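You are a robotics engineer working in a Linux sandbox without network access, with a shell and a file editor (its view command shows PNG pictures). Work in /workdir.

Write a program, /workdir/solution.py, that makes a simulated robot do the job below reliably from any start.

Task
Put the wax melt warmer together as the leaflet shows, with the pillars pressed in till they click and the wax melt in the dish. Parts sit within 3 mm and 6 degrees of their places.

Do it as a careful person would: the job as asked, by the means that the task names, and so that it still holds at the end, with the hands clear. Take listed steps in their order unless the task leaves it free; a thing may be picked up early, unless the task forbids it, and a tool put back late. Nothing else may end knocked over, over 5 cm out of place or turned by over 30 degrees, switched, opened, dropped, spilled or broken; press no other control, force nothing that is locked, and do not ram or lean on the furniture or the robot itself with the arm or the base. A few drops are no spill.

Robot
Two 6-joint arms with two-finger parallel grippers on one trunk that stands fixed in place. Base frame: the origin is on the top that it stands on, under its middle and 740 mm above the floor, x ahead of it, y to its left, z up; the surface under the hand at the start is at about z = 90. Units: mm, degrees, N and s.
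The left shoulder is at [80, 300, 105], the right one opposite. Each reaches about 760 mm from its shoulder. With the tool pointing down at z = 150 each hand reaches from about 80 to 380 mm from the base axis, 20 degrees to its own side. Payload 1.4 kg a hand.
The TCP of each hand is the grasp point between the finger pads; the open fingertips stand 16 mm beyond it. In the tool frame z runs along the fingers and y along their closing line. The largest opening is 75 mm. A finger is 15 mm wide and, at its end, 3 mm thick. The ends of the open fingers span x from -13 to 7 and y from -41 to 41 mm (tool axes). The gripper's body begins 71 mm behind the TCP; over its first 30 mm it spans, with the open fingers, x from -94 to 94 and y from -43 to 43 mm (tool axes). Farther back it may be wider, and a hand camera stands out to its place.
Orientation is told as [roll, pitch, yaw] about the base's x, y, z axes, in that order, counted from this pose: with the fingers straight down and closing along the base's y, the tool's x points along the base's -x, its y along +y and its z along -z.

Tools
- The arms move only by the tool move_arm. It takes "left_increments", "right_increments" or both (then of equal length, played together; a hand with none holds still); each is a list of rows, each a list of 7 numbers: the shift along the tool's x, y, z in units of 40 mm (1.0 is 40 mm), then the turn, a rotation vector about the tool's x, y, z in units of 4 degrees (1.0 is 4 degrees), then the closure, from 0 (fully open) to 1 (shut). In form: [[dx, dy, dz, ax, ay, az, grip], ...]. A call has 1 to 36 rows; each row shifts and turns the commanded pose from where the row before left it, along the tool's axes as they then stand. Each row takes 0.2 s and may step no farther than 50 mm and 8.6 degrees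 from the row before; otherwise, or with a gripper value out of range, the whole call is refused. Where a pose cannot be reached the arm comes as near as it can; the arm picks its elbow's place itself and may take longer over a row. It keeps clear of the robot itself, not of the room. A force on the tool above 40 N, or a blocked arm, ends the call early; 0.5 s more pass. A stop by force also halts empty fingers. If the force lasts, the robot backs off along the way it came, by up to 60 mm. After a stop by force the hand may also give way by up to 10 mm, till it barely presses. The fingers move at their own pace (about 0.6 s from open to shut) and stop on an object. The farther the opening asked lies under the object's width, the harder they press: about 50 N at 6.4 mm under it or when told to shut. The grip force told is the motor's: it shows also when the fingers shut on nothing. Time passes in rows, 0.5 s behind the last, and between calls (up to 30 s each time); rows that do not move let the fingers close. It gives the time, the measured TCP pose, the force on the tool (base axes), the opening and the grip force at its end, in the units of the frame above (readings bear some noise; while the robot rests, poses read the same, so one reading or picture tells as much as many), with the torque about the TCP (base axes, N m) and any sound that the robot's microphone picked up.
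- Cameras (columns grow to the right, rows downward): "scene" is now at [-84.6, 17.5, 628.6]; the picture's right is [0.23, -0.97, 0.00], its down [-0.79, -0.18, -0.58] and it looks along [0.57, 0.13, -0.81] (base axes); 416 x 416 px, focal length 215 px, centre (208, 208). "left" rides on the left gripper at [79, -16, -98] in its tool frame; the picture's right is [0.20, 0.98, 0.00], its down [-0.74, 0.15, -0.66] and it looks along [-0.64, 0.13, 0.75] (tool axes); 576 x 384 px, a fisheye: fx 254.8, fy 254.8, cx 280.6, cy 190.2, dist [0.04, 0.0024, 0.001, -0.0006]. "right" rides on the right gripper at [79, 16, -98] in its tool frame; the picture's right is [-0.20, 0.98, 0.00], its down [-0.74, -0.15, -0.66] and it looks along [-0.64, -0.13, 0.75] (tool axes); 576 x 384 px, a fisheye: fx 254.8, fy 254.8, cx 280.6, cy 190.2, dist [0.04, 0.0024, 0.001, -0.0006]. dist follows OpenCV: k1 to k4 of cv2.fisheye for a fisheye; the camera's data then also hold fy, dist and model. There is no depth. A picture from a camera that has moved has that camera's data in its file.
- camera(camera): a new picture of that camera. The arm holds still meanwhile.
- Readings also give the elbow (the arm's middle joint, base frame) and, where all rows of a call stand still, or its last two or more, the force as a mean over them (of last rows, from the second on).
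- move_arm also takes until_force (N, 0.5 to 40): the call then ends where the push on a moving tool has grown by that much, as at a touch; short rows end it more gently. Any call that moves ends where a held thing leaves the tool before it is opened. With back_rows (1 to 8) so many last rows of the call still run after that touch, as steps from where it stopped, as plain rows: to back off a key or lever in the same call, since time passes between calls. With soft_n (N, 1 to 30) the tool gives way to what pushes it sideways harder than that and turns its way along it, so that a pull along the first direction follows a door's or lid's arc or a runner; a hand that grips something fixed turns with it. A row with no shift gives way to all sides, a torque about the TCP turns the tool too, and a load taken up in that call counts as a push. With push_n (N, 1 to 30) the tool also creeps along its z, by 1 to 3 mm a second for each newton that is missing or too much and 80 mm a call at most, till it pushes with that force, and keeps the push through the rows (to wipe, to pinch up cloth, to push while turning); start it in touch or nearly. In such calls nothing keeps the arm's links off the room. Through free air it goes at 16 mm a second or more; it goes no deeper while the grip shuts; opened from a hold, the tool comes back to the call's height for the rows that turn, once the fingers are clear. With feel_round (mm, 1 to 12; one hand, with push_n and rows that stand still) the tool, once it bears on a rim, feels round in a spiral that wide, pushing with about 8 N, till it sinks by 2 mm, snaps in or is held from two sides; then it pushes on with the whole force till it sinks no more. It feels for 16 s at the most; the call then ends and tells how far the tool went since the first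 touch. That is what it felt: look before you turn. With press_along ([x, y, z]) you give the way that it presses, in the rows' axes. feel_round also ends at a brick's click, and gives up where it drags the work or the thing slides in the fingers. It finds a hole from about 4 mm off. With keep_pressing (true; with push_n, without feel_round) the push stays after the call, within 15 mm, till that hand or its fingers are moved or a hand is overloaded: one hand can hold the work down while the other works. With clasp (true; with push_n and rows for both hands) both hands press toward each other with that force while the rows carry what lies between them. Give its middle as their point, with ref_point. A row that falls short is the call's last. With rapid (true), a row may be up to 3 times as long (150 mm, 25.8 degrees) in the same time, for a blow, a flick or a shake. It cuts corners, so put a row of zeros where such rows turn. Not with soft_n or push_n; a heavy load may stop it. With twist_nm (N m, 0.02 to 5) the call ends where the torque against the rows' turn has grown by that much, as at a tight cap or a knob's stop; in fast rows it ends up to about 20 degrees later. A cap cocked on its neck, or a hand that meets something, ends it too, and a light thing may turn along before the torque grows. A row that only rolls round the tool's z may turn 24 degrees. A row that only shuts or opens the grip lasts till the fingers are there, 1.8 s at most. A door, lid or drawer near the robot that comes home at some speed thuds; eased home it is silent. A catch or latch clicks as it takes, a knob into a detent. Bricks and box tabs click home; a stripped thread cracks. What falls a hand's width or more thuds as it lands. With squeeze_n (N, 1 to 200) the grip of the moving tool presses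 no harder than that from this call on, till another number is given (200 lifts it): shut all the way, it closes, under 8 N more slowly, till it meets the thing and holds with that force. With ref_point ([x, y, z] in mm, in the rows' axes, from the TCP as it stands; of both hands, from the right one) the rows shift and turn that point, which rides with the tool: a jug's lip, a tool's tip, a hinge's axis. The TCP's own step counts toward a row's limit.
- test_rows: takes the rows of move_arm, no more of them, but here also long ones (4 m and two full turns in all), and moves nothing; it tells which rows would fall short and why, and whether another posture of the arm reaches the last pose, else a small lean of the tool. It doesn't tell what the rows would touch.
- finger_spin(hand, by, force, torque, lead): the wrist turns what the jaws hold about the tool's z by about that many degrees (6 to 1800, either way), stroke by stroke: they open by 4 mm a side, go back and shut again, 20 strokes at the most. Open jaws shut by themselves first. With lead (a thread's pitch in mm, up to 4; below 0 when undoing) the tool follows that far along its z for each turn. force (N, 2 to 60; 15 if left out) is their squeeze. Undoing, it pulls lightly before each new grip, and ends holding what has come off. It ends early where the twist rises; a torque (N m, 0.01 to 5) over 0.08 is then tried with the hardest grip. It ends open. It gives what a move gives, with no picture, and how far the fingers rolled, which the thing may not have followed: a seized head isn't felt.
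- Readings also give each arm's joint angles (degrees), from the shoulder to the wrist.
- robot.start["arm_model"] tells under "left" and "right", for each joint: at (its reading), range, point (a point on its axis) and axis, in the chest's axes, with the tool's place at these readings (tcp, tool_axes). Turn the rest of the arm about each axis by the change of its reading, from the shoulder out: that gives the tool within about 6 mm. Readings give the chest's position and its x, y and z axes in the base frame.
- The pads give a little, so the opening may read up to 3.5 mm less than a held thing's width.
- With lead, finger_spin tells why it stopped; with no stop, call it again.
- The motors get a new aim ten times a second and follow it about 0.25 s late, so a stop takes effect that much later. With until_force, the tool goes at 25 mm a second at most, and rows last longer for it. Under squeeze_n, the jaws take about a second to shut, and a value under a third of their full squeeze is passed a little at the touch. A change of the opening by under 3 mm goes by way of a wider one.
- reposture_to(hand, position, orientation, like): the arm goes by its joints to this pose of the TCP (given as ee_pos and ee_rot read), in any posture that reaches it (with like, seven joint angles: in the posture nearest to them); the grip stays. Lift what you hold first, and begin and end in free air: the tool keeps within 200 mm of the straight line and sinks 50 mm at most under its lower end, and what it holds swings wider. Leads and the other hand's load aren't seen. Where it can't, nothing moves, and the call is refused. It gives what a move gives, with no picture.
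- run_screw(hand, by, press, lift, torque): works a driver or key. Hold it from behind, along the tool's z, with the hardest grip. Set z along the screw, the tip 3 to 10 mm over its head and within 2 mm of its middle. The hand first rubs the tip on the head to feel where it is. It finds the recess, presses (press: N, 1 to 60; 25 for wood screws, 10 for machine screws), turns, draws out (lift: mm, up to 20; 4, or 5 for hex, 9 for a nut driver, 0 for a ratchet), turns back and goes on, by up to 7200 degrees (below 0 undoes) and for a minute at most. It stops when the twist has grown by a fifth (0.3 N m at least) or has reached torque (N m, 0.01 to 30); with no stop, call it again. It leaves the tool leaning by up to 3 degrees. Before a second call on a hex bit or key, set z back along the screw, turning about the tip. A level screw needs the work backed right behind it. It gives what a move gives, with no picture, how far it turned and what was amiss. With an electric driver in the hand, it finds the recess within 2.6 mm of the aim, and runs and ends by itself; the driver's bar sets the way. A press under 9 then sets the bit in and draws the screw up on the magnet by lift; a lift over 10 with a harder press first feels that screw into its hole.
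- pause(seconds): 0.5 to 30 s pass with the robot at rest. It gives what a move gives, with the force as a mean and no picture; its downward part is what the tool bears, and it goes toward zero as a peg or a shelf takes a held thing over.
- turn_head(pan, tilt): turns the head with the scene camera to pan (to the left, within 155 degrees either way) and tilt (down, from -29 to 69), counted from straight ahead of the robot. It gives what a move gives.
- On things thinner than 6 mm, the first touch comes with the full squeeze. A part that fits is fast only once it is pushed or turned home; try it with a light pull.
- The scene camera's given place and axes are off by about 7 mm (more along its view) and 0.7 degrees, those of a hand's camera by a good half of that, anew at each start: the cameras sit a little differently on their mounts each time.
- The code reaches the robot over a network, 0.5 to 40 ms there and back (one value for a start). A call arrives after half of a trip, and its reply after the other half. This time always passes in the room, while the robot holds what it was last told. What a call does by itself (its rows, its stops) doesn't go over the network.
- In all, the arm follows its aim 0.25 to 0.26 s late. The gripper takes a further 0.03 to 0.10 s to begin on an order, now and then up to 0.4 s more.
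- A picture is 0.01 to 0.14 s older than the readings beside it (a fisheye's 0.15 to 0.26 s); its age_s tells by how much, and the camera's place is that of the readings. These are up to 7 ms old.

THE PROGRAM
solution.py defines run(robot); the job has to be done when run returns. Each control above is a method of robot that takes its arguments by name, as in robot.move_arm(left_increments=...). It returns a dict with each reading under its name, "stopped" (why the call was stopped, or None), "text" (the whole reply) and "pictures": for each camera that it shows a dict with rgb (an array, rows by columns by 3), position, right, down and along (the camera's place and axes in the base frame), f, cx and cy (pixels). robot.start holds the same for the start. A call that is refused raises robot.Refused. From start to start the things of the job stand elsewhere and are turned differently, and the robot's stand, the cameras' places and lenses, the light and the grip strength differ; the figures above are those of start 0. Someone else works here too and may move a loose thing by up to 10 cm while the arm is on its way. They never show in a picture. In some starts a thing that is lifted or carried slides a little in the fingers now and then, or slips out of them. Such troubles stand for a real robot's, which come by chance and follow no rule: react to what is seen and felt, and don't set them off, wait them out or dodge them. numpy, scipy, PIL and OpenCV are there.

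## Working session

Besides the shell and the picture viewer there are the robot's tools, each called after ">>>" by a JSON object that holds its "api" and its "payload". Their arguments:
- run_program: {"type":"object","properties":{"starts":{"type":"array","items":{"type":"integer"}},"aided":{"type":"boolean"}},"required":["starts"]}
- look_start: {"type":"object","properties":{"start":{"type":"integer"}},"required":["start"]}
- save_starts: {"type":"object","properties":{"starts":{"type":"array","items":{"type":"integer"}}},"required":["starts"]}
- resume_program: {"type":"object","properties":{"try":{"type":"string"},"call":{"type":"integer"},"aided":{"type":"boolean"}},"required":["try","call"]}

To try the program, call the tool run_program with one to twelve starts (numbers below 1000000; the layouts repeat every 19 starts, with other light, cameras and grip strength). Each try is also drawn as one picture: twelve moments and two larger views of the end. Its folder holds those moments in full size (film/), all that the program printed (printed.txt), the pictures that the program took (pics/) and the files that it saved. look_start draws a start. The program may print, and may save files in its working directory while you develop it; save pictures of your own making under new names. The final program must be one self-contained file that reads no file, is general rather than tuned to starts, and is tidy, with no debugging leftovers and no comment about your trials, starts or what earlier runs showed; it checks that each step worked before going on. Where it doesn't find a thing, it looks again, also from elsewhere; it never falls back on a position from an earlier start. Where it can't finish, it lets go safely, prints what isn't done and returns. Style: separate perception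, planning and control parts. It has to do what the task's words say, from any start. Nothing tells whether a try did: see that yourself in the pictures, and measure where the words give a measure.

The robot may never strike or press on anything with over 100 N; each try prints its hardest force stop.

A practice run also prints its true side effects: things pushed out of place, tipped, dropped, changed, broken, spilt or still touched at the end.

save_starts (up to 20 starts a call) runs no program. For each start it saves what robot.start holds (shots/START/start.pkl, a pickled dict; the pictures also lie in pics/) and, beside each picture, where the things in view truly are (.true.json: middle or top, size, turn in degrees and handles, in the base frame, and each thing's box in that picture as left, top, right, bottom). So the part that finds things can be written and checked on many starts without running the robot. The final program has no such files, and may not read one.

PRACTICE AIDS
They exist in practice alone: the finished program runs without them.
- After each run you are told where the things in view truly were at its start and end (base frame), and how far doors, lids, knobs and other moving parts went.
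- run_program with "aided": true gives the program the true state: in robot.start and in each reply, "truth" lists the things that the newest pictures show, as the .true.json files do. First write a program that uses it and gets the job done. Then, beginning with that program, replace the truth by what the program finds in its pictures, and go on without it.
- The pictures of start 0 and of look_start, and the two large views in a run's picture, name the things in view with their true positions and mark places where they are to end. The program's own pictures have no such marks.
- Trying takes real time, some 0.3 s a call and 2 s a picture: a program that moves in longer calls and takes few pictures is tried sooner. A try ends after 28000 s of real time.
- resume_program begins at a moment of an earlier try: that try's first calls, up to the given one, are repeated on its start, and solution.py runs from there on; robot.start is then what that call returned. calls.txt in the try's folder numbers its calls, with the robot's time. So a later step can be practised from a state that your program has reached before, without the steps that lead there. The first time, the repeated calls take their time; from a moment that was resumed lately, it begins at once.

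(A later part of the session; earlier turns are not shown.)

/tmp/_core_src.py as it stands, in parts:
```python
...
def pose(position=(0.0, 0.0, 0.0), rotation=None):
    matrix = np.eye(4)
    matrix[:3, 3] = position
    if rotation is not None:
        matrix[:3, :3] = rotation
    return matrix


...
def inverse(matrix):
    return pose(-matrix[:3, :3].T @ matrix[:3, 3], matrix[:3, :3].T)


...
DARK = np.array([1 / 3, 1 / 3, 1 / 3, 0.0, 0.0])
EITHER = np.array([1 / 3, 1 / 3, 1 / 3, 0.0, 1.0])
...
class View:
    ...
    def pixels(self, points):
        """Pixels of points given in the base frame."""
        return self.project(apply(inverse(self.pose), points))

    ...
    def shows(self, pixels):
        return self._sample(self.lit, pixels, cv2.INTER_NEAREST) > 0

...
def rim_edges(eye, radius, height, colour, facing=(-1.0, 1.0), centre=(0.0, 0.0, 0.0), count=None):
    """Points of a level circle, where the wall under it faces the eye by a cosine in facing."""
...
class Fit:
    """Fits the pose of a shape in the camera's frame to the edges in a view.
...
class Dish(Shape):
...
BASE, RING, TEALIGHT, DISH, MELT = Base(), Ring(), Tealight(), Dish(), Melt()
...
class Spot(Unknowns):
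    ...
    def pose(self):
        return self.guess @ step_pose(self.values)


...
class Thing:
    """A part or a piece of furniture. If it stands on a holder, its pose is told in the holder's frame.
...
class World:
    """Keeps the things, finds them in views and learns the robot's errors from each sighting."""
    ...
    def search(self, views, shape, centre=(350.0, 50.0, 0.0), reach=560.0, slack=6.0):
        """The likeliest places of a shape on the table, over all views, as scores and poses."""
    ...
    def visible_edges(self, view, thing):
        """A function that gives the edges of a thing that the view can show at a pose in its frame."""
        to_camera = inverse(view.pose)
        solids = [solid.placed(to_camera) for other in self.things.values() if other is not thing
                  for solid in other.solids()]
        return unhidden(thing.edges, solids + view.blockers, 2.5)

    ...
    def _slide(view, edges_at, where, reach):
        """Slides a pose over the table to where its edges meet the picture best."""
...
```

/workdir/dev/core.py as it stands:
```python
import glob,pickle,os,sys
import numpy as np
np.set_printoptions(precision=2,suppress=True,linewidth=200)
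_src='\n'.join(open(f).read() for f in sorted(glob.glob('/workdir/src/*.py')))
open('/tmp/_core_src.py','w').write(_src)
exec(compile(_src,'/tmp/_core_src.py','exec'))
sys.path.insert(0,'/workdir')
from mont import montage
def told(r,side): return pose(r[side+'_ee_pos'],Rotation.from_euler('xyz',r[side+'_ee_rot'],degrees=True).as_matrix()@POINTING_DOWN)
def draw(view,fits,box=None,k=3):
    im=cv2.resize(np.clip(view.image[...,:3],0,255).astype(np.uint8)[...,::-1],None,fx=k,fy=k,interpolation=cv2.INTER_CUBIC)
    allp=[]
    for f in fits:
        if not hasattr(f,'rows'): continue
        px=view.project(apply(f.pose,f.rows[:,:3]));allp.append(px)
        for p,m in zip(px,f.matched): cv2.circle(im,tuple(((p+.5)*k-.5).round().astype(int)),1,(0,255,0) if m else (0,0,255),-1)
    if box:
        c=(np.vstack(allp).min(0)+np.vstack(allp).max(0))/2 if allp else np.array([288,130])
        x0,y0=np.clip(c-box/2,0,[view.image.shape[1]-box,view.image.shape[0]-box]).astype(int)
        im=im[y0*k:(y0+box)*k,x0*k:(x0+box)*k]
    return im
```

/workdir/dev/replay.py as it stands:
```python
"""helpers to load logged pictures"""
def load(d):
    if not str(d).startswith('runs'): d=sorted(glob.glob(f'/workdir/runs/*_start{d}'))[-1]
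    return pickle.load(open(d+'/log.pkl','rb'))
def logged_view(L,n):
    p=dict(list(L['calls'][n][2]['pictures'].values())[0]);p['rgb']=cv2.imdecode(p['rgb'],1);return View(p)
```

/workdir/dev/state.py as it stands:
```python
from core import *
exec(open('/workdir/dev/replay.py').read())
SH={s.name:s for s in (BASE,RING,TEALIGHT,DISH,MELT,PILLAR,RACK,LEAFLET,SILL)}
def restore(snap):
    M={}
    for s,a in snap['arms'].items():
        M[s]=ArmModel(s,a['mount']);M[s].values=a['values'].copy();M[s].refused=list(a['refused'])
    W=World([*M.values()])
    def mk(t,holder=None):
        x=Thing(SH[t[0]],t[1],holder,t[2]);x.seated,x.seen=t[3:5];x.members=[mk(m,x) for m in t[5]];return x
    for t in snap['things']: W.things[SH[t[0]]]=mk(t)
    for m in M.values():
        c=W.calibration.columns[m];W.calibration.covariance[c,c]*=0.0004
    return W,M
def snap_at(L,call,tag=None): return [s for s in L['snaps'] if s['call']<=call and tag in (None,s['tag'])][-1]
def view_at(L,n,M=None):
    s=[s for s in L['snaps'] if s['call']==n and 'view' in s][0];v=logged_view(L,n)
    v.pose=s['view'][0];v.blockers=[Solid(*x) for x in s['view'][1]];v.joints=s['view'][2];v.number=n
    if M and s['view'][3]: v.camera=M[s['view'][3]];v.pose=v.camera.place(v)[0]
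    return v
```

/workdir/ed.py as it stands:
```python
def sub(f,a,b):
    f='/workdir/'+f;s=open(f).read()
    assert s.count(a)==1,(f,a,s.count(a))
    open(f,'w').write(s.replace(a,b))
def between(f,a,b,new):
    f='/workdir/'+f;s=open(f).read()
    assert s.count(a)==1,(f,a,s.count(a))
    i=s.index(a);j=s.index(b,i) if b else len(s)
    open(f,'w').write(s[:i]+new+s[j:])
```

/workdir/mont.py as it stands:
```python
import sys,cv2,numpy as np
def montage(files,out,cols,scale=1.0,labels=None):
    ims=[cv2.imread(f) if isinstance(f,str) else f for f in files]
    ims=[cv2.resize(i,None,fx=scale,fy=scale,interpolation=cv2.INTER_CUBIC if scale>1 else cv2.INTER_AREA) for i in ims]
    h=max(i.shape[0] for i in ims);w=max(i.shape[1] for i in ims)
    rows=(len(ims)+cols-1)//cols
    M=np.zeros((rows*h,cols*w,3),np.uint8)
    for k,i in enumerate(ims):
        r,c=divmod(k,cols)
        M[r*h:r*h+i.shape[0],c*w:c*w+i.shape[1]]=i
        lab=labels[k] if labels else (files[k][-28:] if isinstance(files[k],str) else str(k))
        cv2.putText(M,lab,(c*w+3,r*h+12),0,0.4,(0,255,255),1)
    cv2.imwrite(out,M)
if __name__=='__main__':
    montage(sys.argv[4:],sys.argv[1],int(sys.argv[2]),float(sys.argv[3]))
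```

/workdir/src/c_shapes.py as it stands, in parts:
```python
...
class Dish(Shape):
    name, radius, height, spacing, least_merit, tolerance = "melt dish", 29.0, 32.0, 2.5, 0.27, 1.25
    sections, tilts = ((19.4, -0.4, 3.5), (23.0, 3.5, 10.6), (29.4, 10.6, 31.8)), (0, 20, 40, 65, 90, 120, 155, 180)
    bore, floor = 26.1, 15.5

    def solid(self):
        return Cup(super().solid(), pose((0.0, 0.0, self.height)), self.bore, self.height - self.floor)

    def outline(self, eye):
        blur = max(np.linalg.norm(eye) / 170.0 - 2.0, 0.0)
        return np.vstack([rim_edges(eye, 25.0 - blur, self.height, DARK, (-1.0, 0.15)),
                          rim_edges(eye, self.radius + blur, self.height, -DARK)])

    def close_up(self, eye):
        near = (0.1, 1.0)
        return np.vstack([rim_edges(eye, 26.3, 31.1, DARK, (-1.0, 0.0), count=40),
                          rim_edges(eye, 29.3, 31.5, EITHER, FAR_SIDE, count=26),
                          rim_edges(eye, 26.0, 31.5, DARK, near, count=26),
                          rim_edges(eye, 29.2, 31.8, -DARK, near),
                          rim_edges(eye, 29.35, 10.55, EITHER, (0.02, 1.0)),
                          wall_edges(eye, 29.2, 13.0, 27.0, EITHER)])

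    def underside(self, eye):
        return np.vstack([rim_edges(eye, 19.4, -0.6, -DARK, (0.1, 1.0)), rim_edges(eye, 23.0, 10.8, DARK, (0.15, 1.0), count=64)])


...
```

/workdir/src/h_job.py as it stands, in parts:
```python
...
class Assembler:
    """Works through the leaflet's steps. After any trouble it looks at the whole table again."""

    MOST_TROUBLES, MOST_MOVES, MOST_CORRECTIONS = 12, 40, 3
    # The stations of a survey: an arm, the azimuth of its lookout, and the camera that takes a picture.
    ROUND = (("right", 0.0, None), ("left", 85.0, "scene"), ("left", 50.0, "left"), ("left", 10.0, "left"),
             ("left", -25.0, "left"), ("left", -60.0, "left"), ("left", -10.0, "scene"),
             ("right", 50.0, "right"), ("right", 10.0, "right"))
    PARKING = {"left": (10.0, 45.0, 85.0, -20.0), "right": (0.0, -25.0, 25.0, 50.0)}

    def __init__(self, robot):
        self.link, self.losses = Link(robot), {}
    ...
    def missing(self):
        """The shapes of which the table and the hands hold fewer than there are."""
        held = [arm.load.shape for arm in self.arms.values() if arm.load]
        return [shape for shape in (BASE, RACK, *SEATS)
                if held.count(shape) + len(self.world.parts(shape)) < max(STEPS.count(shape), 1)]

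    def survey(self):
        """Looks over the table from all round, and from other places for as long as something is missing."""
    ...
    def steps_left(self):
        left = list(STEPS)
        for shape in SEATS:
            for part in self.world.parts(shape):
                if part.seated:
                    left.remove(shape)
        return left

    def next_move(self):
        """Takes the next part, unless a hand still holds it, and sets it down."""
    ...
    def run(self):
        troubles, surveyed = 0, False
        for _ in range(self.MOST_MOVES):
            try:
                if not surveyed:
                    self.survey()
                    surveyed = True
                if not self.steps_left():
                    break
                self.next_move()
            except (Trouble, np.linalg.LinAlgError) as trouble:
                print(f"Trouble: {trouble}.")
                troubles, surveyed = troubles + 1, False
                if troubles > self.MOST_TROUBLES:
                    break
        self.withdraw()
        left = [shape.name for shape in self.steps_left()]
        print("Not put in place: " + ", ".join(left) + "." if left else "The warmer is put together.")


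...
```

View /workdir/v/sv.png

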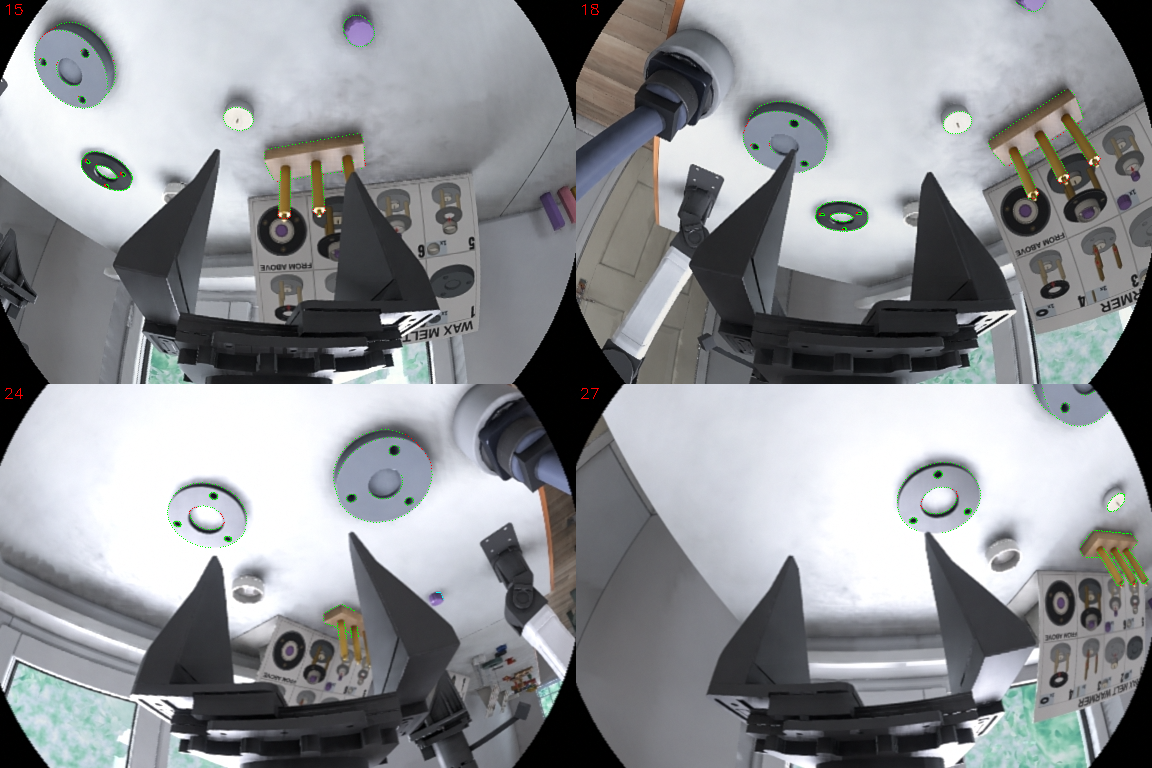

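```bash
cd /workdir && for d in runs/02[4567]_start*; do echo -n "${d##*start}:"; grep -m1 "search melt dish" $d/dev.txt | python3 -c "
import sys,re
l=sys.stdin.read();x=eval(l[l.index('['):]) if l else []
print(' '.join(str(m) for m,p in x[:2]),end=' | ')"; done; echo; cat t44.py; cat src/b_vision.py | sed -n 1,200p
```

```text
101:0.32 0.19 | 105:0.57 0.19 | 19:0.67 0.18 | 240:0.67 0.2 | 241:0.56 0.18 | 242:0.57 0.29 | 243:0.52 0.34 | 244:0.61 0.18 | 245:0.65 0.22 | 246:0.65 0.31 | 247:0.77 0.18 | 248:0.67 0.18 | 249:0.5 0.17 | 250:0.64 0.17 | 251:0.55 0.16 | 252:0.67 0.22 | 253:0.27 0.2 | 254:0.61 0.34 | 255:0.64 0.17 | 256:0.63 0.18 | 257:0.6 0.2 | 258:0.5 0.19 | 259:0.57 0.18 | 261:0.62 0.33 | 246:0.64 0.31 | 251:0.57 0.18 | 260:0.46 0.17 | 262:0.45 0.42 | 263:0.39 0.14 | 264:0.72 0.2 | 265:0.7 0.31 | 266:0.67 0.17 | 267:0.71 0.16 | 268:0.68 0.19 | 269:0.42 0.15 | 270:0.47 0.18 | 271:0.67 0.2 | 272:0.3 0.21 | 273:0.64 0.32 | 274:0.68 0.21 | 275:0.7 0.19 | 276:0.6 0.23 | 277:0.22 0.19 | 278:0.61 0.31 | 279:0.57 0.18 | 280:0.62 0.32 | 281:0.43 0.32 | 282:0.67 0.2 | 
import sys;sys.path.insert(0,'dev')
from hh import *
for d,k in (('runs/026_start266',0),('runs/026_start266',1)):
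    W,M,views,c,T,l=setup(d,DISH,k);mid=square_grid(8,4.8)+(465,-31,16)
    for v in views:
        W.place(v);dist=np.linalg.norm(v.pose[:3,3]-mid[0])
        if dist>480: continue
        att=[pose(-DISH.middle)]
        print(v.number,int(dist),*[f'{score_attitudes(v,e,mid,att,4.8)[0].max():.2f}' for e in (DISH.outline,DISH.close_up,lambda eye:np.vstack([rim_edges(eye,25.5,32,DARK,(-1,0.15)),rim_edges(eye,29.4,32,-DARK,(0.1,1)),rim_edges(eye,29.4,10.6,EITHER,(0.1,1))]),lambda eye:np.vstack([rim_edges(eye,23.5,32,DARK),rim_edges(eye,31,32,-DARK)]))])


# ======================================================================================
# Perception: pictures, the outlines of the parts, and fitting the one to the other
# ======================================================================================

TABLE_LEVEL = 190.0
# Weights of red, green, blue and warmth (red beyond blue) that give a value which is higher outside
# an edge than inside it. The last number is 1 where it may be either way round.
DARK = np.array([1 / 3, 1 / 3, 1 / 3, 0.0, 0.0])
EITHER = np.array([1 / 3, 1 / 3, 1 / 3, 0.0, 1.0])
WARM = np.array([0.0, 0.0, 0.0, -1.0, 0.0])
BRASS = np.array([0.0, -0.75, 1.0, 0.0, 0.0])
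CREAM = np.array([-1.0, -0.4, 0.4, 0.0, 0.0])
PURPLE = np.array([-0.35, 1.0, -0.5, 0.0, 0.0])
WOOD = np.array([-0.8, 0.0, 1.0, 0.0, 0.0])
WEIGHTS, TWO_WAY = slice(9, 13), 13


class View:
    """One picture with its lens, balanced so that the table is a neutral grey.

    pose is where its camera is believed to be, and blockers are the robot's solids in its frame.
    """

    def __init__(self, picture):
        self.focal = picture["f"]
        self.centre = np.array([picture["cx"], picture["cy"]], float)
        self.distortion = picture["dist"] if picture.get("model") == "fisheye" else None
        left, _, right = np.linalg.svd(np.c_[picture["right"], picture["down"], picture["along"]])
        self.told_pose = pose(picture["position"], left @ right)
        self.pose, self.camera, self.joints, self.fingers, self.blockers = self.told_pose, None, None, [], []
        self.image = np.asarray(picture["rgb"], np.float32)
        self.lit = cv2.erode((cv2.blur(self.image.max(2), (5, 5)) > 9).astype(np.uint8), np.ones((5, 5)),
                             borderValue=0)
        clipped = np.clip((self.image - 244.0) / 8.0, 0.0, 1.0)
        self.image = self.image * (TABLE_LEVEL / self._table_colour()).astype(np.float32)
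        self.image += clipped * (self.image.max(2, keepdims=True) - self.image)
        self.image = np.dstack([self.image, np.maximum(self.image[..., 0] - self.image[..., 2], 0.0)])
        self._blur, self._slopes = None, None

    def _table_colour(self):
        grid = np.stack(np.meshgrid(np.arange(100, 600, 10), np.arange(-200, 450, 10), 0), -1)
        pixels = self.project(apply(inverse(self.told_pose), grid.reshape(-1, 3)))
        pixels = pixels[self.shows(pixels)]
        colours = self.colours(pixels) if len(pixels) > 50 else self.image[self.lit > 0]
        colours = colours[np.ptp(colours, axis=1) <= 0.25 * colours.max(1)]
        level = colours.mean(1)
        low, high = np.percentile(level, (45, 80))
        return colours[(level >= low) & (level <= high)].mean(0)

    def project(self, points):
        """Pixels of points given in the camera's frame."""
        across = np.hypot(points[..., 0], points[..., 1]) + 1e-9
        if self.distortion is None:
            radius = across / np.maximum(points[..., 2], 1e-3)
        else:
            angle = np.arctan2(across, points[..., 2])
            square, k = np.minimum(angle * angle, 2.5), self.distortion
            radius = angle * (1 + square * (k[0] + square * (k[1] + square * (k[2] + square * k[3]))))
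        return self.centre + self.focal * points[..., :2] * (radius / across)[..., None]

    def pixels(self, points):
        """Pixels of points given in the base frame."""
        return self.project(apply(inverse(self.pose), points))

    def without(self, points):
        """A copy that does not show what lies at these points of the base frame."""
        view = copy.copy(self)
        view.lit = self.lit.copy()
        for pixel in np.clip(self.pixels(points), -9, 9999).round().astype(int):
            cv2.circle(view.lit, tuple(map(int, pixel)), 3, 0, -1)
        return view

    def blockers_placed(self):
        return [solid.placed(self.pose) for solid in self.blockers]

    def shows(self, pixels):
        return self._sample(self.lit, pixels, cv2.INTER_NEAREST) > 0

    def channels(self, pixels):
        return self._sample(self.image, pixels, cv2.INTER_LINEAR)

    def colours(self, pixels):
        return self.channels(pixels)[..., :3]

    def bare(self, pixels):
        """Tells which pixels look like the table, in light or shade."""
        colours = self.colours(pixels)
        level = colours.mean(-1)
        return (level > 0.5 * TABLE_LEVEL) & (np.ptp(colours, axis=-1) < 0.13 * level)

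    def busy(self, points, radius):
        """Tells which points of the base frame have clear edges within about a radius of them."""
        steps = cv2.morphologyEx(self.image[..., :3], cv2.MORPH_GRADIENT, np.ones((3, 3))).max(2) > 18.0
        away = cv2.distanceTransform((~steps).astype(np.uint8), cv2.DIST_L2, 3)
        away = self._sample(away, self.pixels(points), cv2.INTER_LINEAR)
        return away < 0.7 * radius * self.focal / np.linalg.norm(points - self.pose[:3, 3], axis=1)

    def slopes(self, pixels, blur):
        """The colour steps across the picture's columns and rows, at a given scale."""
        if blur != self._blur:
            soft = cv2.GaussianBlur(self.image, (0, 0), blur)
            gain = np.hypot(blur, 0.9) * 2.5 / 8
            self._blur, self._slopes = blur, [cv2.Sobel(soft, -1, dx, 1 - dx, scale=gain) for dx in (1, 0)]
        return [self._sample(image, pixels, cv2.INTER_LINEAR) for image in self._slopes]

    @staticmethod
    def _sample(image, pixels, how):
        count = pixels.size // 2
        places = np.zeros((count // 256 + 1, 256, 2), np.float32)
        places.reshape(-1, 2)[:count] = np.clip(pixels, -9, 9999).reshape(-1, 2)
        values = cv2.remap(image, places, None, how).reshape(-1, *image.shape[2:])
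        return values[:count].reshape(pixels.shape[:-1] + image.shape[2:])


def edge_rows(points, tangents, outward, colour, keep=None):
    """Edge points as rows of: position, tangent, outward direction, colour weights."""
    rows = np.hstack([np.broadcast_to(part, (len(points), np.shape(part)[-1]))
                      for part in (points, tangents, outward, colour)])
    return rows if keep is None else rows[keep]


def moved_edges(where, rows):
    rotation = where[:3, :3].T
    return np.c_[apply(where, rows[:, :3]), rows[:, 3:6] @ rotation, rows[:, 6:9] @ rotation, rows[:, 9:]]


def rim_edges(eye, radius, height, colour, facing=(-1.0, 1.0), centre=(0.0, 0.0, 0.0), count=None):
    """Points of a level circle, where the wall under it faces the eye by a cosine in facing."""
    count = count or int(np.clip(radius * 2.0, 14, 84))
    outward = direction((np.arange(count) + 0.5) * 360.0 / count)
    points = outward * radius + centre + (0, 0, height)
    cosine = (unit(eye - points) * outward).sum(1)
    return edge_rows(points, np.cross((0, 0, 1), outward), outward, colour,
                     (cosine >= facing[0]) & (cosine < facing[1]))


def line_edges(start, end, outward, colour, spacing=3.5):
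    start, end = np.asarray(start, float), np.asarray(end, float)
    count = max(int(np.linalg.norm(end - start) / spacing), 1)
    return edge_rows(start + np.outer((np.arange(count) + 0.5) / count, end - start),
                     unit(end - start), outward, colour)


def wall_edges(eye, radius, bottom, top, colour, spacing=3.5):
    """The two straight sides of an upright cylinder as the eye sees them."""
    spread = np.degrees(np.arccos(min(radius / (np.hypot(*eye[:2]) + 1e-9), 1.0)))
    sides = direction(bearing(eye) + np.array([-spread, spread]))
    rows = np.vstack([line_edges(side * radius + (0, 0, bottom), side * radius + (0, 0, top), side, colour, spacing)
                      for side in sides])
    return rows if np.hypot(*eye[:2]) > radius + 0.3 * abs(eye[2] - top) else rows[:0]


def outline_edges(eye, radius, bottom, top, colour):
    """The whole silhouette of an upright cylinder."""
    far, near = (-1.0, -0.02), (0.02, 1.0)
    return np.vstack([rim_edges(eye, radius, top, colour, far if eye[2] > top else near),
                      rim_edges(eye, radius, bottom, colour, far if eye[2] < bottom else near),
                      wall_edges(eye, radius, bottom, top, colour)])


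def stack_edges(eye, sections, colour):
    """The silhouette, from any side, of cylinders on one axis. Each is given by its radius, bottom and top."""
    solids, rows = [Solid.cylinder(*section) for section in sections], []
    side = 0.3 * np.hypot(*eye[:2]) / np.linalg.norm(eye)
    for k, (radius, bottom, top) in enumerate(sections):
        own = [wall_edges(eye, radius, bottom + 1.0, top - 1.0, colour, np.clip((top - bottom) / 6.0, 1.5, 3.5))]
        for end, sign in ((bottom, -1.0), (top, 1.0)):
            facing = (-1.0, -side) if sign * (eye[2] - end) > 0 else (side, 1.0)
            own.append(rim_edges(eye, radius, end, colour, facing, count=int(np.clip(radius * 2.5, 20, 84))))
            own[-1][:, 8] = sign
        own = np.vstack(own)
        rows.append(own[~hidden(eye, 2 * own[:, :3] - eye, solids[:k] + solids[k + 1:], 0.2)])
    return np.vstack(rows)


def box_edges(eye, low, high, colour):
    """The silhouette of a box."""
    bounds, axes, rows = np.array([low, high], float), np.eye(3), []
    for axis, first, second in itertools.product(range(3), (0, 1), (0, 1)):
        faces = (((axis + 1) % 3, first), ((axis + 2) % 3, second))
        if sum((eye[k] - bounds[end, k]) * (end - 0.5) > 0 for k, end in faces) == 1:
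            corner = sum(axes[k] * bounds[end, k] for k, end in faces)
            outward = unit(sum(axes[k] * (end - 0.5) for k, end in faces))
            rows.append(line_edges(corner + axes[axis] * (low[axis] + 3), corner + axes[axis] * (high[axis] - 3),
                                   outward, colour, 5.0))
    return np.vstack(rows)


def finger_edges(eye, opening):
    """The silhouette of the fingers' ends, in the tool frame."""
    back = ((7.02, 2.13, 17.01), (7.49, 7.01, -12.75), (8.01, 19.83, -44.87))
    pad = ((4.81, 0.0, 15.56), (-5.54, 0.0, 14.29), (-25.58, 0.0, -10.4))
    rows = []
    for sign in (-1, 1):
        for corners, outward in ((back, sign), (pad, -sign)):
            if corners is pad and sign * eye[1] > opening / 2 - 6:
                continue
            corners = np.array(corners) * (1, sign, 1) + (0, sign * opening / 2, 0)
```

```bash
cd /workdir && cat dev/snap.py hh.py; sed -n 200,299p src/b_vision.py; ls runs | sed 's/_start.*//' | uniq -c | tr '\n' ' '; du -sh runs; df -h . | tail -1
```

```text
Trace.snaps=[]
def _snapshot(job,tag):
    th=lambda t:(t.shape.name,t.pose.copy(),t.tumbled,t.seated,True,[th(m) for m in t.members])
    Trace.snaps.append(dict(tag=tag,call=len(Trace.calls)-1,things=[th(t) for t in job.world.things.values()],working=job.working,
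        arms={s:dict(mount=a.model.told_mount,values=a.model.values.copy(),refused=list(a.model.refused),told=a.told,opening=a.opening,load=a.load and (a.load.shape.name,a.load.pose)) for s,a in job.arms.items()}))
_nm3=Assembler.next_move
def _snap_next(s): _snapshot(s,'move');return _nm3(s)
Assembler.next_move=_snap_next
_lk3=Assembler.look
def _snap_look(s,arm=None):
    v=_lk3(s,arm);_snapshot(s,'look');Trace.snaps[-1]['view']=(v.pose,[(x.normals,x.offsets) for x in v.blockers],v.joints,arm and arm.side);return v
Assembler.look=_snap_look
"""hh.py run_glob shape [k] : replays the k-th hunt for a shape"""
import sys,re,time;sys.path.insert(0,'dev')
from state import *
def hunts(d,shape):
    lines=open(d+'/dev.txt').read().split('\n');pics=[];T=None;loss=None
    for i,l in enumerate(lines):
        if l.startswith('== survey'): pics=[]
        m=re.match(r'#(\d+) picture (left|right)',l)
        if m: pics.append(int(m[1]))
        if 'TRUTH' in l and shape.name in l: T=eval(l.split('TRUTH')[1])
        m=re.match(r'\s+HUNT (.*) reach 200.0 at \[(.*?)\]',l)
        if m and m[1]==shape.name: yield list(pics),np.array(m[2].split(),float),T,l
def q(sh,T): return f"mid {apply(T,sh.middle).round(1)} axis {T[:3,2]}"
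def setup(d,shape,k):
    H=list(hunts(d,shape))
    if len(H)<=k: return None
    pics,c,T,l=H[k];L=load(d)
    nxt=[s for s in L['snaps'] if s['call']>=pics[-1] and s['tag']=='move']
    W,M=restore(nxt[0] if nxt else L['snaps'][-1]);W.things.pop(shape,None)
    return W,M,[view_at(L,n,M) for n in pics],c,T,l
if __name__=='__main__':
    shape=globals()[sys.argv[2]];k=int(sys.argv[3]) if len(sys.argv)>3 else 0
    old=Hunt._shake;finds=[]
    def sh(s,w,v,rest):
        r=old(s,w,v,rest);finds.append((r[0],rest,r[1]));return r
    Hunt._shake=sh
    for d in sorted(glob.glob('runs/'+sys.argv[1])):
        S=setup(d,shape,k)
        if not S: continue
        W,M,views,c,T,l=S;finds.clear();t=time.time();W.hunt(views,shape,c,1.0)
        print(d,'T',T and (T['centre'],T['yaw'],T['tilt']),'was',l.split(': ')[1],f'{time.time()-t:.0f}s');seen=[]
        for m,rest,w in sorted(finds,key=lambda f:-f[0]):
            if all(np.linalg.norm(apply(w,shape.middle)-apply(o,shape.middle))>10 or w[:3,2]@o[:3,2]<0.9 for o in seen) and len(seen)<4:
                seen.append(w);print(f"     {m:.2f} {'R' if rest else ' '}",q(shape,w))
            corners = np.array(corners) * (1, sign, 1) + (0, sign * opening / 2, 0)
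            for start, end in zip(corners, corners[1:]):
                margin = 0.12 * (end - start)
                rows.append(line_edges(start + margin, end - margin, (0, outward, 0), DARK, 2.0))
    return np.vstack(rows)


def edge_normals(view, points, tangents, outward):
    """Pixels of edge points given in the camera's frame, and their outward normals there."""
    pixels = view.project(points)
    along = unit(view.project(points + 0.3 * tangents) - pixels)
    normals = np.stack([-along[..., 1], along[..., 0]], -1)
    side = np.sign(((view.project(points + 0.3 * outward) - pixels) * normals).sum(-1))
    return pixels, normals * side[..., None]


def edge_scores(view, rows, rotations, positions, blur):
    """How well the edges meet the picture, from -1 to 1, for many poses in the camera's frame."""
    scores = []
    for first in range(0, len(positions), 4000):
        chunk = slice(first, first + 4000)
        turned = [np.einsum("gij,nj->gni", rotations[chunk].astype(np.float32),
                            rows[:, k:k + 3].astype(np.float32), optimize=True) for k in (0, 3, 6)]
        pixels, normals = edge_normals(view, turned[0] + positions[chunk, None].astype(np.float32), *turned[1:])
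        across, down = [(slope * rows[:, WEIGHTS].astype(np.float32)).sum(-1) for slope in view.slopes(pixels, blur)]
        square = across * normals[..., 0] + down * normals[..., 1]
        size = np.hypot(across, down) + 1e-6
        agreement = (square / size) ** 3 * size / (size + 10.0)
        agreement = np.where(rows[:, TWO_WAY] > 0, 1.3 * np.abs(agreement) - 0.3, agreement)
        scores.append((agreement * view.shows(pixels)).mean(1))
    return np.concatenate(scores)


def find_edges(view, rows, reach):
    """Looks along each normal for the nearest clear edge: its pixel, the normal, and its contrast."""
    pixels, normals = edge_normals(view, rows[:, :3], rows[:, 3:6], rows[:, 6:9])
    along = np.c_[-normals[:, 1], normals[:, 0]]
    offsets = np.arange(-reach - 1.25, reach + 1.26, 0.5)
    line = pixels[:, None] + normals[:, None] * offsets[:, None]
    profile = sum((view.channels(line + k * along[:, None]) * rows[:, None, WEIGHTS]).sum(-1) for k in (-1, 0, 1)) / 3
    rise = (profile[:, 3:] + profile[:, 2:-1] - profile[:, 1:-2] - profile[:, :-3]) / 2
    rise = np.where(rows[:, TWO_WAY, None] > 0, np.abs(rise), rise)
    middles = (offsets[3:] + offsets[:-3])[1:-1] / 2
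    before, here, after = rise[:, :-2], rise[:, 1:-1], rise[:, 2:]
    peaks = np.where((here >= before) & (here >= after), here, 0.0)
    best = np.argmax(peaks * np.exp(-0.5 * (middles / reach) ** 2), 1)
    pick = np.arange(len(rows)), best
    curve = np.minimum(before[pick] - 2 * here[pick] + after[pick], -1e-6)
    offset = middles[best] + 0.5 * np.clip(0.5 * (before[pick] - after[pick]) / curve, -1, 1)
    return pixels + normals * offset[:, None], normals, peaks[pick]


class Fit:
    """Fits the pose of a shape in the camera's frame to the edges in a view.

    edges_at gives the shape's visible edge rows for a pose. The fit starts at start and is held to
    expected by covariance, which is told as a step in the shape's own axes.
    """

    NOISE, HALO = 0.45, 0.2
    VAGUE = np.diag(np.array([50.0, 50.0, 50.0, 20.0, 20.0, 20.0]) ** -2)

    def __init__(self, view, edges_at, expected, covariance, start=None, reaches=(5, 4, 3, 2, 2), tolerance=1.0):
        self.pose = expected if start is None else start
        self.covariance, self.share, self.count, self.surprise = covariance, 0.0, 0, 0.0
        prior = np.zeros((7, 7))
        prior[:6, :6], prior[6, 6] = np.linalg.inv(covariance), self.HALO ** -2
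        halo = 0.0
        for reach in reaches:
            rows = edges_at(self.pose)
            if len(rows) >= 8:
                rows = rows[view.shows(view.project(apply(self.pose, rows[:, :3])))]
            if len(rows) < 8:
                return
            found, normals, contrast = find_edges(view, moved_edges(self.pose, rows), reach)
            trust = np.clip((contrast - 2.0) / 10.0, 0.0, 1.0)
            # Blur lets the bright side of an edge spread a little; the fit allows for that.
            spread = np.sign(rows[:, WEIGHTS][:, :3].sum(1)) * (1.0 - rows[:, TWO_WAY])

            def misfit(where):
                return ((view.project(apply(where, rows[:, :3])) - found) * normals).sum(1) + halo * spread

            for _ in range(3):
                error = misfit(self.pose)
                slope = np.c_[np.array([misfit(self.pose @ step_pose(0.01 * axis)) - error
                                        for axis in np.eye(6)]).T / 0.01, spread]
                weight = trust / (1 + (error / max(0.4 * tolerance ** 2, (reach - 1) / 3)) ** 2) / self.NOISE ** 2
                normal = slope.T @ (slope * weight[:, None]) + prior
                pull = prior @ np.r_[step_between(expected, self.pose), halo]
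                step = -np.linalg.solve(normal, slope.T @ (weight * error) + pull)
                self.pose, halo = self.pose @ step_pose(step[:6]), halo + step[6]
        self.rows, self.error = rows, misfit(self.pose)
        self.matched = (np.abs(self.error) < tolerance) & (contrast > 3.0)
        self.count, self.share = int(self.matched.sum()), float(self.matched.mean())
        self.covariance = np.linalg.inv(normal)[:6, :6]
        departure = step_between(expected, self.pose)
        self.surprise = float(np.sqrt(departure @ prior[:6, :6] @ departure))
        # What the picture says without the expectation: a step from the fitted pose, and its covariance.
        self.own_covariance = np.linalg.inv(np.linalg.inv(self.covariance) - prior[:6, :6] + self.VAGUE)
        self.own_step = self.own_covariance @ prior[:6, :6] @ departure
      1 002       1 003       1 004       3 005       1 006      10 008       9 009       1 010       2 011       6 012       3 013       6 014       5 015       1 016      10 017      12 018       6 019       8 020       8 021       8 022      10 023      12 024      12 025      12 026      12 027 7.4G	runs
/dev/vda        252G   11G   71G  14% /
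```

```bash
cd /workdir && cat > t45.py <<'EOF'
"""first-survey dish search with other outlines"""
import sys,re,time;sys.path.insert(0,'dev')
from state import *
def cases(pattern):
    for d in sorted(glob.glob(pattern)):
        L=load(d);s=[s for s in L['snaps'] if s['tag']=='move'][0];W,M=restore(s)
        T=[t for s in L['snaps'] for t in s['things'] if t[0]=='melt dish'][0][1];W.things.pop(DISH,None);W.things.pop(TEALIGHT,None)
        ns=[x['call'] for x in L['snaps'] if 'view' in x and x['call']<=s['call']]
        yield d,W,[view_at(L,n,M) for n in ns],T[:3,3]
old=Dish.outline
def o1(s,eye):
    blur = max(np.linalg.norm(eye) / 170.0 - 2.0, 0.0)
    return np.vstack([rim_edges(eye,25.0-blur,32,DARK,(-1,0.15)),rim_edges(eye,29.2+blur,32,-DARK,(0.1,1)),rim_edges(eye,29.4,10.6,EITHER,(0.1,1))])
def o2(s,eye):
    return np.vstack([old(s,eye),rim_edges(eye,29.4,10.6,EITHER,(0.1,1))])
def o3(s,eye):
    blur = max(np.linalg.norm(eye) / 170.0 - 2.0, 0.0)
    return np.vstack([rim_edges(eye,25.0-blur,32,DARK,(-1,0.15)),rim_edges(eye,29.2+blur,32,-DARK,(0.1,1)),rim_edges(eye,29.2+blur,32,EITHER,(-1,0.1),count=30),rim_edges(eye,29.4,10.6,EITHER,(0.1,1),count=30)])
if __name__=='__main__':
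  World.place=lambda s,v:None
  for d,W,views,p in cases('runs/02[4567]_start*'):
    if not re.search(sys.argv[1],d): continue
    out=d[5:]
    for o in (old,o1,o2,o3):
        Dish.outline=o;F=W.search(views,DISH,slack=DISH.slack)
        good=max([m for m,w in F if np.linalg.norm((w[:3,3]-p)[:2])<25],default=0);bad=max([m for m,w in F if np.linalg.norm((w[:3,3]-p)[:2])>=25],default=0)
        out+=f" | {good:.2f} {bad:.2f}"
    print(out,flush=True)
EOF
export OMP_NUM_THREADS=1; (timeout 560 python3 t45.py '(277|272|253|101|262|263|269|281)$' > /tmp/a.txt 2>&1 &) ; timeout 560 python3 t45.py '(270|273|243|254|260|280|276|271)$'; cat /tmp/a.txt
```

```text
024_start243 | 0.51 0.24 | 0.56 0.32 | 0.50 0.22 | 0.52 0.24
025_start254 | 0.56 0.29 | 0.59 0.37 | 0.50 0.20 | 0.55 0.35
026_start260 | 0.37 0.16 | 0.51 0.25 | 0.15 0.30 | 0.52 0.16
026_start270 | 0.50 0.18 | 0.64 0.29 | 0.47 0.18 | 0.59 0.16
027_start271 | 0.00 0.52 | 0.57 0.29 | 0.00 0.47 | 0.55 0.24
027_start273 | 0.65 0.27 | 0.65 0.33 | 0.61 0.23 | 0.65 0.25
027_start276 | 0.61 0.27 | 0.60 0.32 | 0.60 0.25 | 0.60 0.26
027_start280 | 0.56 0.30 | 0.53 0.31 | 0.49 0.23 | 0.53 0.21
024_start101 | 0.00 0.33 | 0.00 0.52 | 0.00 0.29 | 0.00 0.52
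025_start253 | 0.25 0.19 | 0.49 0.28 | 0.25 0.18 | 0.51 0.19
026_start262 | 0.39 0.25 | 0.43 0.32 | 0.37 0.26 | 0.39 0.24
026_start263 | 0.39 0.14 | 0.56 0.25 | 0.34 0.20 | 0.56 0.16
026_start269 | 0.38 0.16 | 0.58 0.19 | 0.35 0.16 | 0.58 0.14
027_start272 | 0.29 0.27 | 0.49 0.36 | 0.31 0.30 | 0.49 0.28
```

```bash
cd /workdir && sleep 20; cat /tmp/a.txt | tail -2; cat > t46.py <<'EOF'
from t45 import *
World.place=lambda s,v:None
for d,W,views,p in cases('runs/02[4567]_start*'):
    if not re.search(sys.argv[1],d): continue
    print(d)
    for o in (old,o3):
        Dish.outline=o;out=''
        for v in views:
            t=Thing(DISH,pose(p*(1,1,0)));ea=W.visible_edges(v,t);ex=inverse(v.pose)@t.pose
            if not v.shows(v.pixels(p)): continue
            st=W._slide(v,ea,ex,25.)
            if st is None: continue
            f=Fit(v,ea,st,np.diag([5,5,2,.5,.5,.5])**2,tolerance=DISH.tolerance);out+=f" {f.share:.2f}/{f.count}"+str((v.pose@f.pose)[:2,3].round().astype(int)-p[:2].round().astype(int)).replace(' ',',')
        print('   ',out)
EOF
export OMP_NUM_THREADS=1; python3 t46.py '(277|272|253|262|263|269|281|260)$'
```

```text
027_start277 | 0.00 0.23 | 0.50 0.24 | 0.18 0.18 | 0.56 0.16
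027_start281 | 0.40 0.31 | 0.58 0.30 | 0.42 0.23 | 0.53 0.25
runs/025_start253
     0.82/73[-3,16] 0.92/76[0,4] 0.72/63[-1,,5] 0.79/70[-2,16] 0.75/40[0,0] 0.79/50[,0,-1]
     0.77/64[-4,16] 0.82/69[2,0] 0.82/70[2,2] 0.76/63[-4,16] 0.84/46[2,1] 0.88/58[1,0]
runs/026_start260
     1.00/89[21,,2] 0.94/82[-1,,2] 0.64/21[0,0] 0.63/45[-2,,2] 1.00/89[20,,2] 0.88/76[-3,-3] 0.66/57[,0,-2]
     0.87/73[18,,2] 0.86/72[0,1] 0.72/26[0,0] 0.74/55[0,0] 0.87/73[18,,2] 0.82/68[-1,-2] 0.79/67[1,0]
runs/026_start262
     0.97/88[16,13] 1.00/72[0,0] 0.97/88[16,13] 0.40/34[,3,-1]
     0.80/67[17,13] 1.00/54[0,0] 0.77/65[16,12] 0.49/41[2,1]
runs/026_start263
     0.89/79[9,2] 1.00/35[-1,,1] 0.62/53[-2,,3] 0.56/49[-1,,2] 1.00/89[9,2] 0.64/56[,0,-2] 0.55/48[-2,-3]
     0.76/63[9,2] 0.92/35[-1,,0] 0.77/65[0,0] 0.71/59[1,0] 0.76/63[8,2] 0.75/62[,1,-1] 0.68/57[,0,-1]
runs/026_start269
     0.63/56[12,-4] 1.00/87[-1,,1] 0.59/51[0,2] 1.00/89[12,-4] 0.86/75[,0,-1] 1.00/87[,0,-1]
     0.75/62[11,-4] 0.84/70[,0,-1] 0.77/65[,2,-1] 0.75/63[11,-4] 0.87/73[1,0] 0.98/81[1,0]
runs/027_start272
     0.29/26[,23,-32] 0.97/77[-2,,3] 0.99/86[-2,,3] 0.26/23[,25,-32] 0.96/51[-1,-1] 1.00/61[-1,-2]
     0.77/64[-5,17] 0.86/69[0,0] 0.87/74[0,1] 0.76/63[-5,17] 0.91/51[,0,-1] 0.89/59[1,0]
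runs/027_start277
     0.60/53[-5,,2] 0.13/11[,26,-24] 0.94/29[2,2] 0.61/54[-6,,2] 0.61/48[-1,-2] 0.82/71[-1,-3]
     0.83/69[0,3] 0.89/75[,4,-1] 0.94/29[2,3] 0.84/70[0,3] 0.76/59[3,0] 0.83/69[3,1]
runs/027_start281
     0.96/87[10,10] 1.00/66[-1,,1] 0.90/82[11,10] 0.97/83[,0,-1]
     0.85/69[,9,10] 0.98/48[0,1] 0.86/70[9,9] 0.88/74[1,4]
```

```bash
cd /workdir && cat > /tmp/e1.py <<'EOF'
exec(open('/workdir/ed.py').read())
sub('src/c_shapes.py','''                          rim_edges(eye, self.radius + blur, self.height, -DARK)])
''','''                          rim_edges(eye, 29.2 + blur, self.height, -DARK, (0.1, 1.0)),
                          rim_edges(eye, 29.2 + blur, self.height, EITHER, (-1.0, 0.1), count=30),
                          rim_edges(eye, 29.4, 10.6, EITHER, (0.1, 1.0), count=30)])
''')
sub('src/c_shapes.py','''29.0, 32.0, 2.5, 0.27, 1.25''','''29.0, 32.0, 2.5, 0.33, 1.25''')
sub('src/h_job.py','''                if not surveyed:
                    self.survey()
                    surveyed = True
                if not self.steps_left():
                    break
                self.next_move()
''','''                if not surveyed:
                    self.survey()
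                    surveyed = not self.missing() or self.fruitless >= 3
                elif self.steps_left():
                    self.next_move()
                else:
                    break
''')
sub('src/h_job.py','MOST_CORRECTIONS = 12, 40, 3','MOST_CORRECTIONS = 12, 56, 3')
EOF
python3 /tmp/e1.py; export OMP_NUM_THREADS=1; timeout 570 python3 hh.py '02[67]_start2[67][0346]' DISH 0
```

```text
runs/026_start266 T None was 0.25 mid [467.4 -29.4  29.4] axis [ 1.   -0.06  0.  ] 32s
     0.64 R mid [463.9 -31.6  15.1] axis [0. 0. 1.]
     0.28 R mid [468.8 -28.6  16.9] axis [ 0. -0. -1.]
     0.16 R mid [442.  -29.5  15.1] axis [-0.  0. -1.]
     0.16 R mid [439.1 -28.3  29.6] axis [-1.   -0.08  0.  ]
runs/027_start273 T None was 0.66 mid [345.   40.1  15.6] axis [0. 0. 1.] 36s
     0.69 R mid [345.6  39.6  14.5] axis [0. 0. 1.]
     0.40 R mid [347.9  38.3  15.8] axis [-0.  0. -1.]
     0.20 R mid [342.6  48.8  28.2] axis [ 0.28 -0.96  0.  ]
     0.18 R mid [331.4  53.2  28.5] axis [-0.95  0.32  0.  ]
```

```bash
cd /workdir && grep -h "does not get there" -B1 runs/02[4567]_start*/dev.txt | grep "^#" | cut -c1-420; sed -n 140,282p src/a_geometry.py | grep -n -A32 "def link_solids"; grep -n -A8 "FIXED_SOLIDS =" src/a_geometry.py; grep -n -A8 "def balks_at" src/d_calibration.py
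```

```text
#188 move_arm right n=2 t=267.6  [129.1, 208.3, 51.6] F [-0.8, -2.3, -0.7] w 75.0 0.1  {'right hand out of reach, approached as far as the arm can': "row 2 (row 2: the arm would meet the robot's body; short by 6.0 mm and 0.0 degrees)"}
#150 move_arm left n=1 t=189.1  [262.1, 165.0, 188.2] F [0.1, 0.8, -1.4] w 23.6 0.1  {'left hand out of reach, approached as far as the arm can': 'row 1 (row 1: joint 4 at its end (1 is at the shoulder); short by 11.0 mm and 0.0 degrees)'}
#369 move_arm right n=2 t=514.9  [483.6, -223.4, 227.6] F [-4.0, -0.5, -2.5] w 33.8 0.0  {'right hand out of reach, approached as far as the arm can': 'row 2 (row 2: joint 4 at its end (1 is at the shoulder); short by 8.0 mm and 0.0 degrees)'}
#250 move_arm left n=1 t=312.6  [229.6, 182.1, 228.1] F [-1.7, 1.5, -3.2] w 33.8 0.0  {'left hand out of reach, approached as far as the arm can': 'row 1 (row 1: joint 4 at its end (1 is at the shoulder); short by 6.0 mm and 0.0 degrees)'}
#188 move_arm right n=2 t=263.8  [126.9, 208.1, 55.5] F [0.7, 0.5, 0.9] w 75.3 0.1  {'right hand out of reach, approached as far as the arm can': "row 1 (row 1: the arm would meet the robot's body; short by 6.0 mm and 0.0 degrees)"}
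#201 move_arm right n=2 t=272.7  [128.4, 207.4, 54.4] F [0.6, -1.3, 0.4] w 75.0 0.1  {'right hand out of reach, approached as far as the arm can': "row 1 (row 1: the arm would meet the robot's body; short by 6.0 mm and 0.0 degrees)"}
129:def link_solids(side, joints):
130-    """The upper arm, the forearm and the wrist, in the base frame."""
131-    points = arm_chain(side, joints)[1]
132-    across = direction(90.0 - SIDES[side] * joints[0])
133-    solids = []
134-    for start, end, half in ((points[1], points[2], 42.0), (points[2], points[3], 55.0), (points[3], points[4], 40.0)):
135-        along = unit(end - start)
136-        link = Solid.box((-20.0, -half, -half), (np.linalg.norm(end - start) + half, half, half))
137-        solids.append(link.placed(pose(start, np.c_[along, across, np.cross(along, across)])))
138-    return solids
139-
140-
141-FIXED_SOLIDS = [Solid.cylinder(55.0, 0.0, 60.0), Solid.cylinder(30.0, 0.0, 250.0)] + [
142-    solid.placed(upright(*shoulder(side)[:2])) for side in SIDES
143-    for solid in (Solid.cylinder(55.0, 0.0, 140.0), Solid.box((-43.0, -107.0, 0.0), (43.0, 107.0, 25.0)))]
280:FIXED_SOLIDS = [Solid.cylinder(55.0, 0.0, 60.0), Solid.cylinder(30.0, 0.0, 250.0)] + [
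281-    solid.placed(upright(*shoulder(side)[:2])) for side in SIDES
282-    for solid in (Solid.cylinder(55.0, 0.0, 140.0), Solid.box((-43.0, -107.0, 0.0), (43.0, 107.0, 25.0)))]
57:    def balks_at(self, tool):
58-        """Tells whether the robot has refused to go to a pose much like this one."""
59-        return any(np.linalg.norm(step_between(tool, other) / np.repeat((30.0, 20.0), 3)) < 1.0 for other in self.refused)
60-
61-    @property
62-    def mount(self):
63-        return self.told_mount @ step_pose(self.values[self.MOUNT])
64-
65-    @property
```

```bash
cd /workdir && export OMP_NUM_THREADS=1; cat t23.py | head -40; cat dev/core.py 2>/dev/null | head; (timeout 560 python3 t26.py pillar 11 80 > /tmp/p1.txt 2>&1 &); timeout 560 python3 t26.py pillar 12 80 > /tmp/p2.txt 2>&1; cat /tmp/p1.txt /tmp/p2.txt | wc -l;  grep -h -E "NONE|NOWAY" /tmp/p1.txt /tmp/p2.txt
```

```text
import sys,time;sys.path.insert(0,'dev')
from core import *;from data import *
def world_of(i):
    L,T=survey(i)
    models={s:ArmModel(s,inverse(told(e['r'],s))@View(e['pic']).told_pose) for e in L[:2] for s in [e['cam']]}
    models={s:models[s] for s in SIDES}
    W=World(models.values())
    for S in (LEAFLET,RING,BASE,RACK,MELT,DISH,TEALIGHT):
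        t=[t for t in T if t['name']==(S.name if S is not LEAFLET else 'warmer leaflet')]
        if not t: continue
        P=upright(*t[0]['centre'][:2],0,t[0]['yaw'])
        if S is LEAFLET:P=P@pose((150,-66,0))
        W.things[S]=Thing(S,P)
    W.things[RACK].members=[Thing(PILLAR,p,W.things[RACK]) for p in RACK.slots]
    if i not in (6,11,17): W.add(Thing(SILL,upright(0,0,0,-45)@pose((405 if i in (1,7,12,14,15,18) else 452,0,0))))
    return W,models
def simulate(W,M):
    D=Dispatcher(W,M);o='';working='left';steps=list(STEPS)
    home=lambda s:pose(shoulder(s)+190*direction(10*SIDES[s])+(0,0,80),hand_rotation(10*SIDES[s],11))
    at={s:home(s) for s in M}
    for k in range(16):
        if not steps: break
        S=steps[0];mv=D.next_move(S,working)
        if mv is None: o+=f' | {S.name[-4:]} NONE';steps.pop(0);continue
        s,part,t=mv
        if s!=working: at[working]=home(working)
        working=s;c,g=D.transfer(M[s],part,t);grip=GRIPS[S];tool=grip.tool(part.place,g);held=grip.held(tool,part.place)
        r1=Planner(M[s],W.solids()+FIXED_SOLIDS,grip.opening).route(at[s],backed(tool,APPROACH))
        W.remove(part);st=D.setting(M[s],held,t)[0]
        r2=Planner(M[s],W.solids()+FIXED_SOLIDS,grip.width,(S,held)).route(raised(tool,grip.lift),raised(st,grip.headroom))
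        at[s]=backed(raised(st,grip.lift),25)
        o+=f" | {S.name[-4:]} {s[0]}{c:.0f} p{g[1]:.0f}"+('' if t.holder else f' RELAY{t.pose[:2,3]}')+(' NOWAY1' if r1 is None else '')+(' NOWAY2' if r2 is None else '')
        t.seated=bool(t.holder);W.add(t)
        if t.holder: steps.pop(0)
    return o
if __name__=='__main__':
  for i in map(int,sys.argv[1:]):
    W,M=world_of(i);t0=time.time()
    print(i,simulate(W,M),f'{time.time()-t0:.0f}s',flush=True)
import glob,pickle,os,sys
import numpy as np
np.set_printoptions(precision=2,suppress=True,linewidth=200)
_src='\n'.join(open(f).read() for f in sorted(glob.glob('/workdir/src/*.py')))
open('/tmp/_core_src.py','w').write(_src)
exec(compile(_src,'/tmp/_core_src.py','exec'))
sys.path.insert(0,'/workdir')
from mont import montage
def told(r,side): return pose(r[side+'_ee_pos'],Rotation.from_euler('xyz',r[side+'_ee_rot'],degrees=True).as_matrix()@POINTING_DOWN)
def draw(view,fits,box=None,k=3):
22
L14 k1 p[493. 407.] r446 tw173 tilt90 gap1 | NONE 2s
```

```bash
cd /workdir && cat /tmp/p1.txt /tmp/p2.txt | cut -c1-150; uptime; ps aux --sort=-%cpu | head -4 | cut -c1-150
```

```text
L2 k1 p[394. 137.] r372 tw-83 tilt90 gap13 | l13 p-33>57 30s
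L14 k2 p[401. 445.] r370 tw-81 tilt90 gap33 | l15 p35>55 50s
L0 k2 p[307. 273.] r248 tw84 tilt90 gap37 | l4 p-5>5 RELAY t90 | r9 p-33>57 165s
L4 k1 p[254. 297.] r194 tw158 tilt90 gap5 | l13 p40>50 40s
L14 k1 p[493. 407.] r446 tw173 tilt90 gap1 | NONE 2s
L7 k1 p[429. 352.] r373 tw153 tilt90 gap25 | l5 p40>50 1s
L18 k2 p[442. 207.] r393 tw147 tilt90 gap0 | l15 p5>5 RELAY t90 | l12 p-33>57 113s
L16 k1 p[493. 225.] r439 tw59 tilt90 gap20 | l15 p40>50 3s
L14 k2 p[389. 372.] r337 tw170 tilt90 gap0 | l11 p40>50 22s
L14 k1 p[577. 459.] r541 tw-135 tilt90 gap7 | l14 p35>29 RELAY t90 | l10 p-33>57 30s
L1 k2 p[217. 340.] r162 tw46 tilt90 gap15 | l5 p15>15 RELAY t90 | l9 p40>50 57s
L1 k2 p[283. 411.] r249 tw-177 tilt90 gap6 | l15 p45>45 36s
L11 k1 p[259. 153.] r247 tw37 tilt90 gap68 | l2 p-5>5 RELAY t90 | l7 p-33>57 92s
L8 k2 p[392. 185.] r351 tw-103 tilt90 gap4 | l8 p-33>57 2s
L0 k3 p[277. 195.] r241 tw87 tilt90 gap36 | l15 p-27>63 RELAY t0 | l2 p10>10 82s
L17 k3 p[387.  97.] r385 tw-135 tilt90 gap3 | l10 p40>50 1s
L10 k2 p[389. 195.] r345 tw47 tilt90 gap44 | l13 p-33>57 50s
L18 k3 p[442. 240.] r387 tw-42 tilt90 gap22 | l10 p5>5 RELAY t90 | r7 p-33>57 28s
L8 k2 p[369. 332.] r311 tw-30 tilt90 gap18 | l2 p-5>5 RELAY t90 | l9 p-27>63 44s
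L8 k1 p[290. 287.] r231 tw-39 tilt90 gap6 | l5 p35>29 RELAY t90 | l9 p-27>63 52s
L13 k2 p[332. 211.] r287 tw11 tilt90 gap42 | l3 p25>25 RELAY t90 | r8 p-33>57 154s
L4 k2 p[328. 285.] r268 tw1 tilt90 gap6 | l6 p30>30 RELAY t90 | r8 p-33>57 41s
 05:55:40 up 10:55,  0 users,  load average: 1.22, 1.82, 2.31
USER       PID %CPU %MEM    VSZ   RSS TTY      STAT START   TIME COMMAND
root     31519  1.4  0.0      0     0 ?        I    05:54   0:00 [kworker/0:2-cgroup_pidlist_destroy]
root         1  0.7  0.3  67876 15560 ?        S<Ll Dec22   4:40 /process_api --firecracker-init --addr 0.0.0.0:2024 --max-ws-buffer-size 32768 --bloc
```

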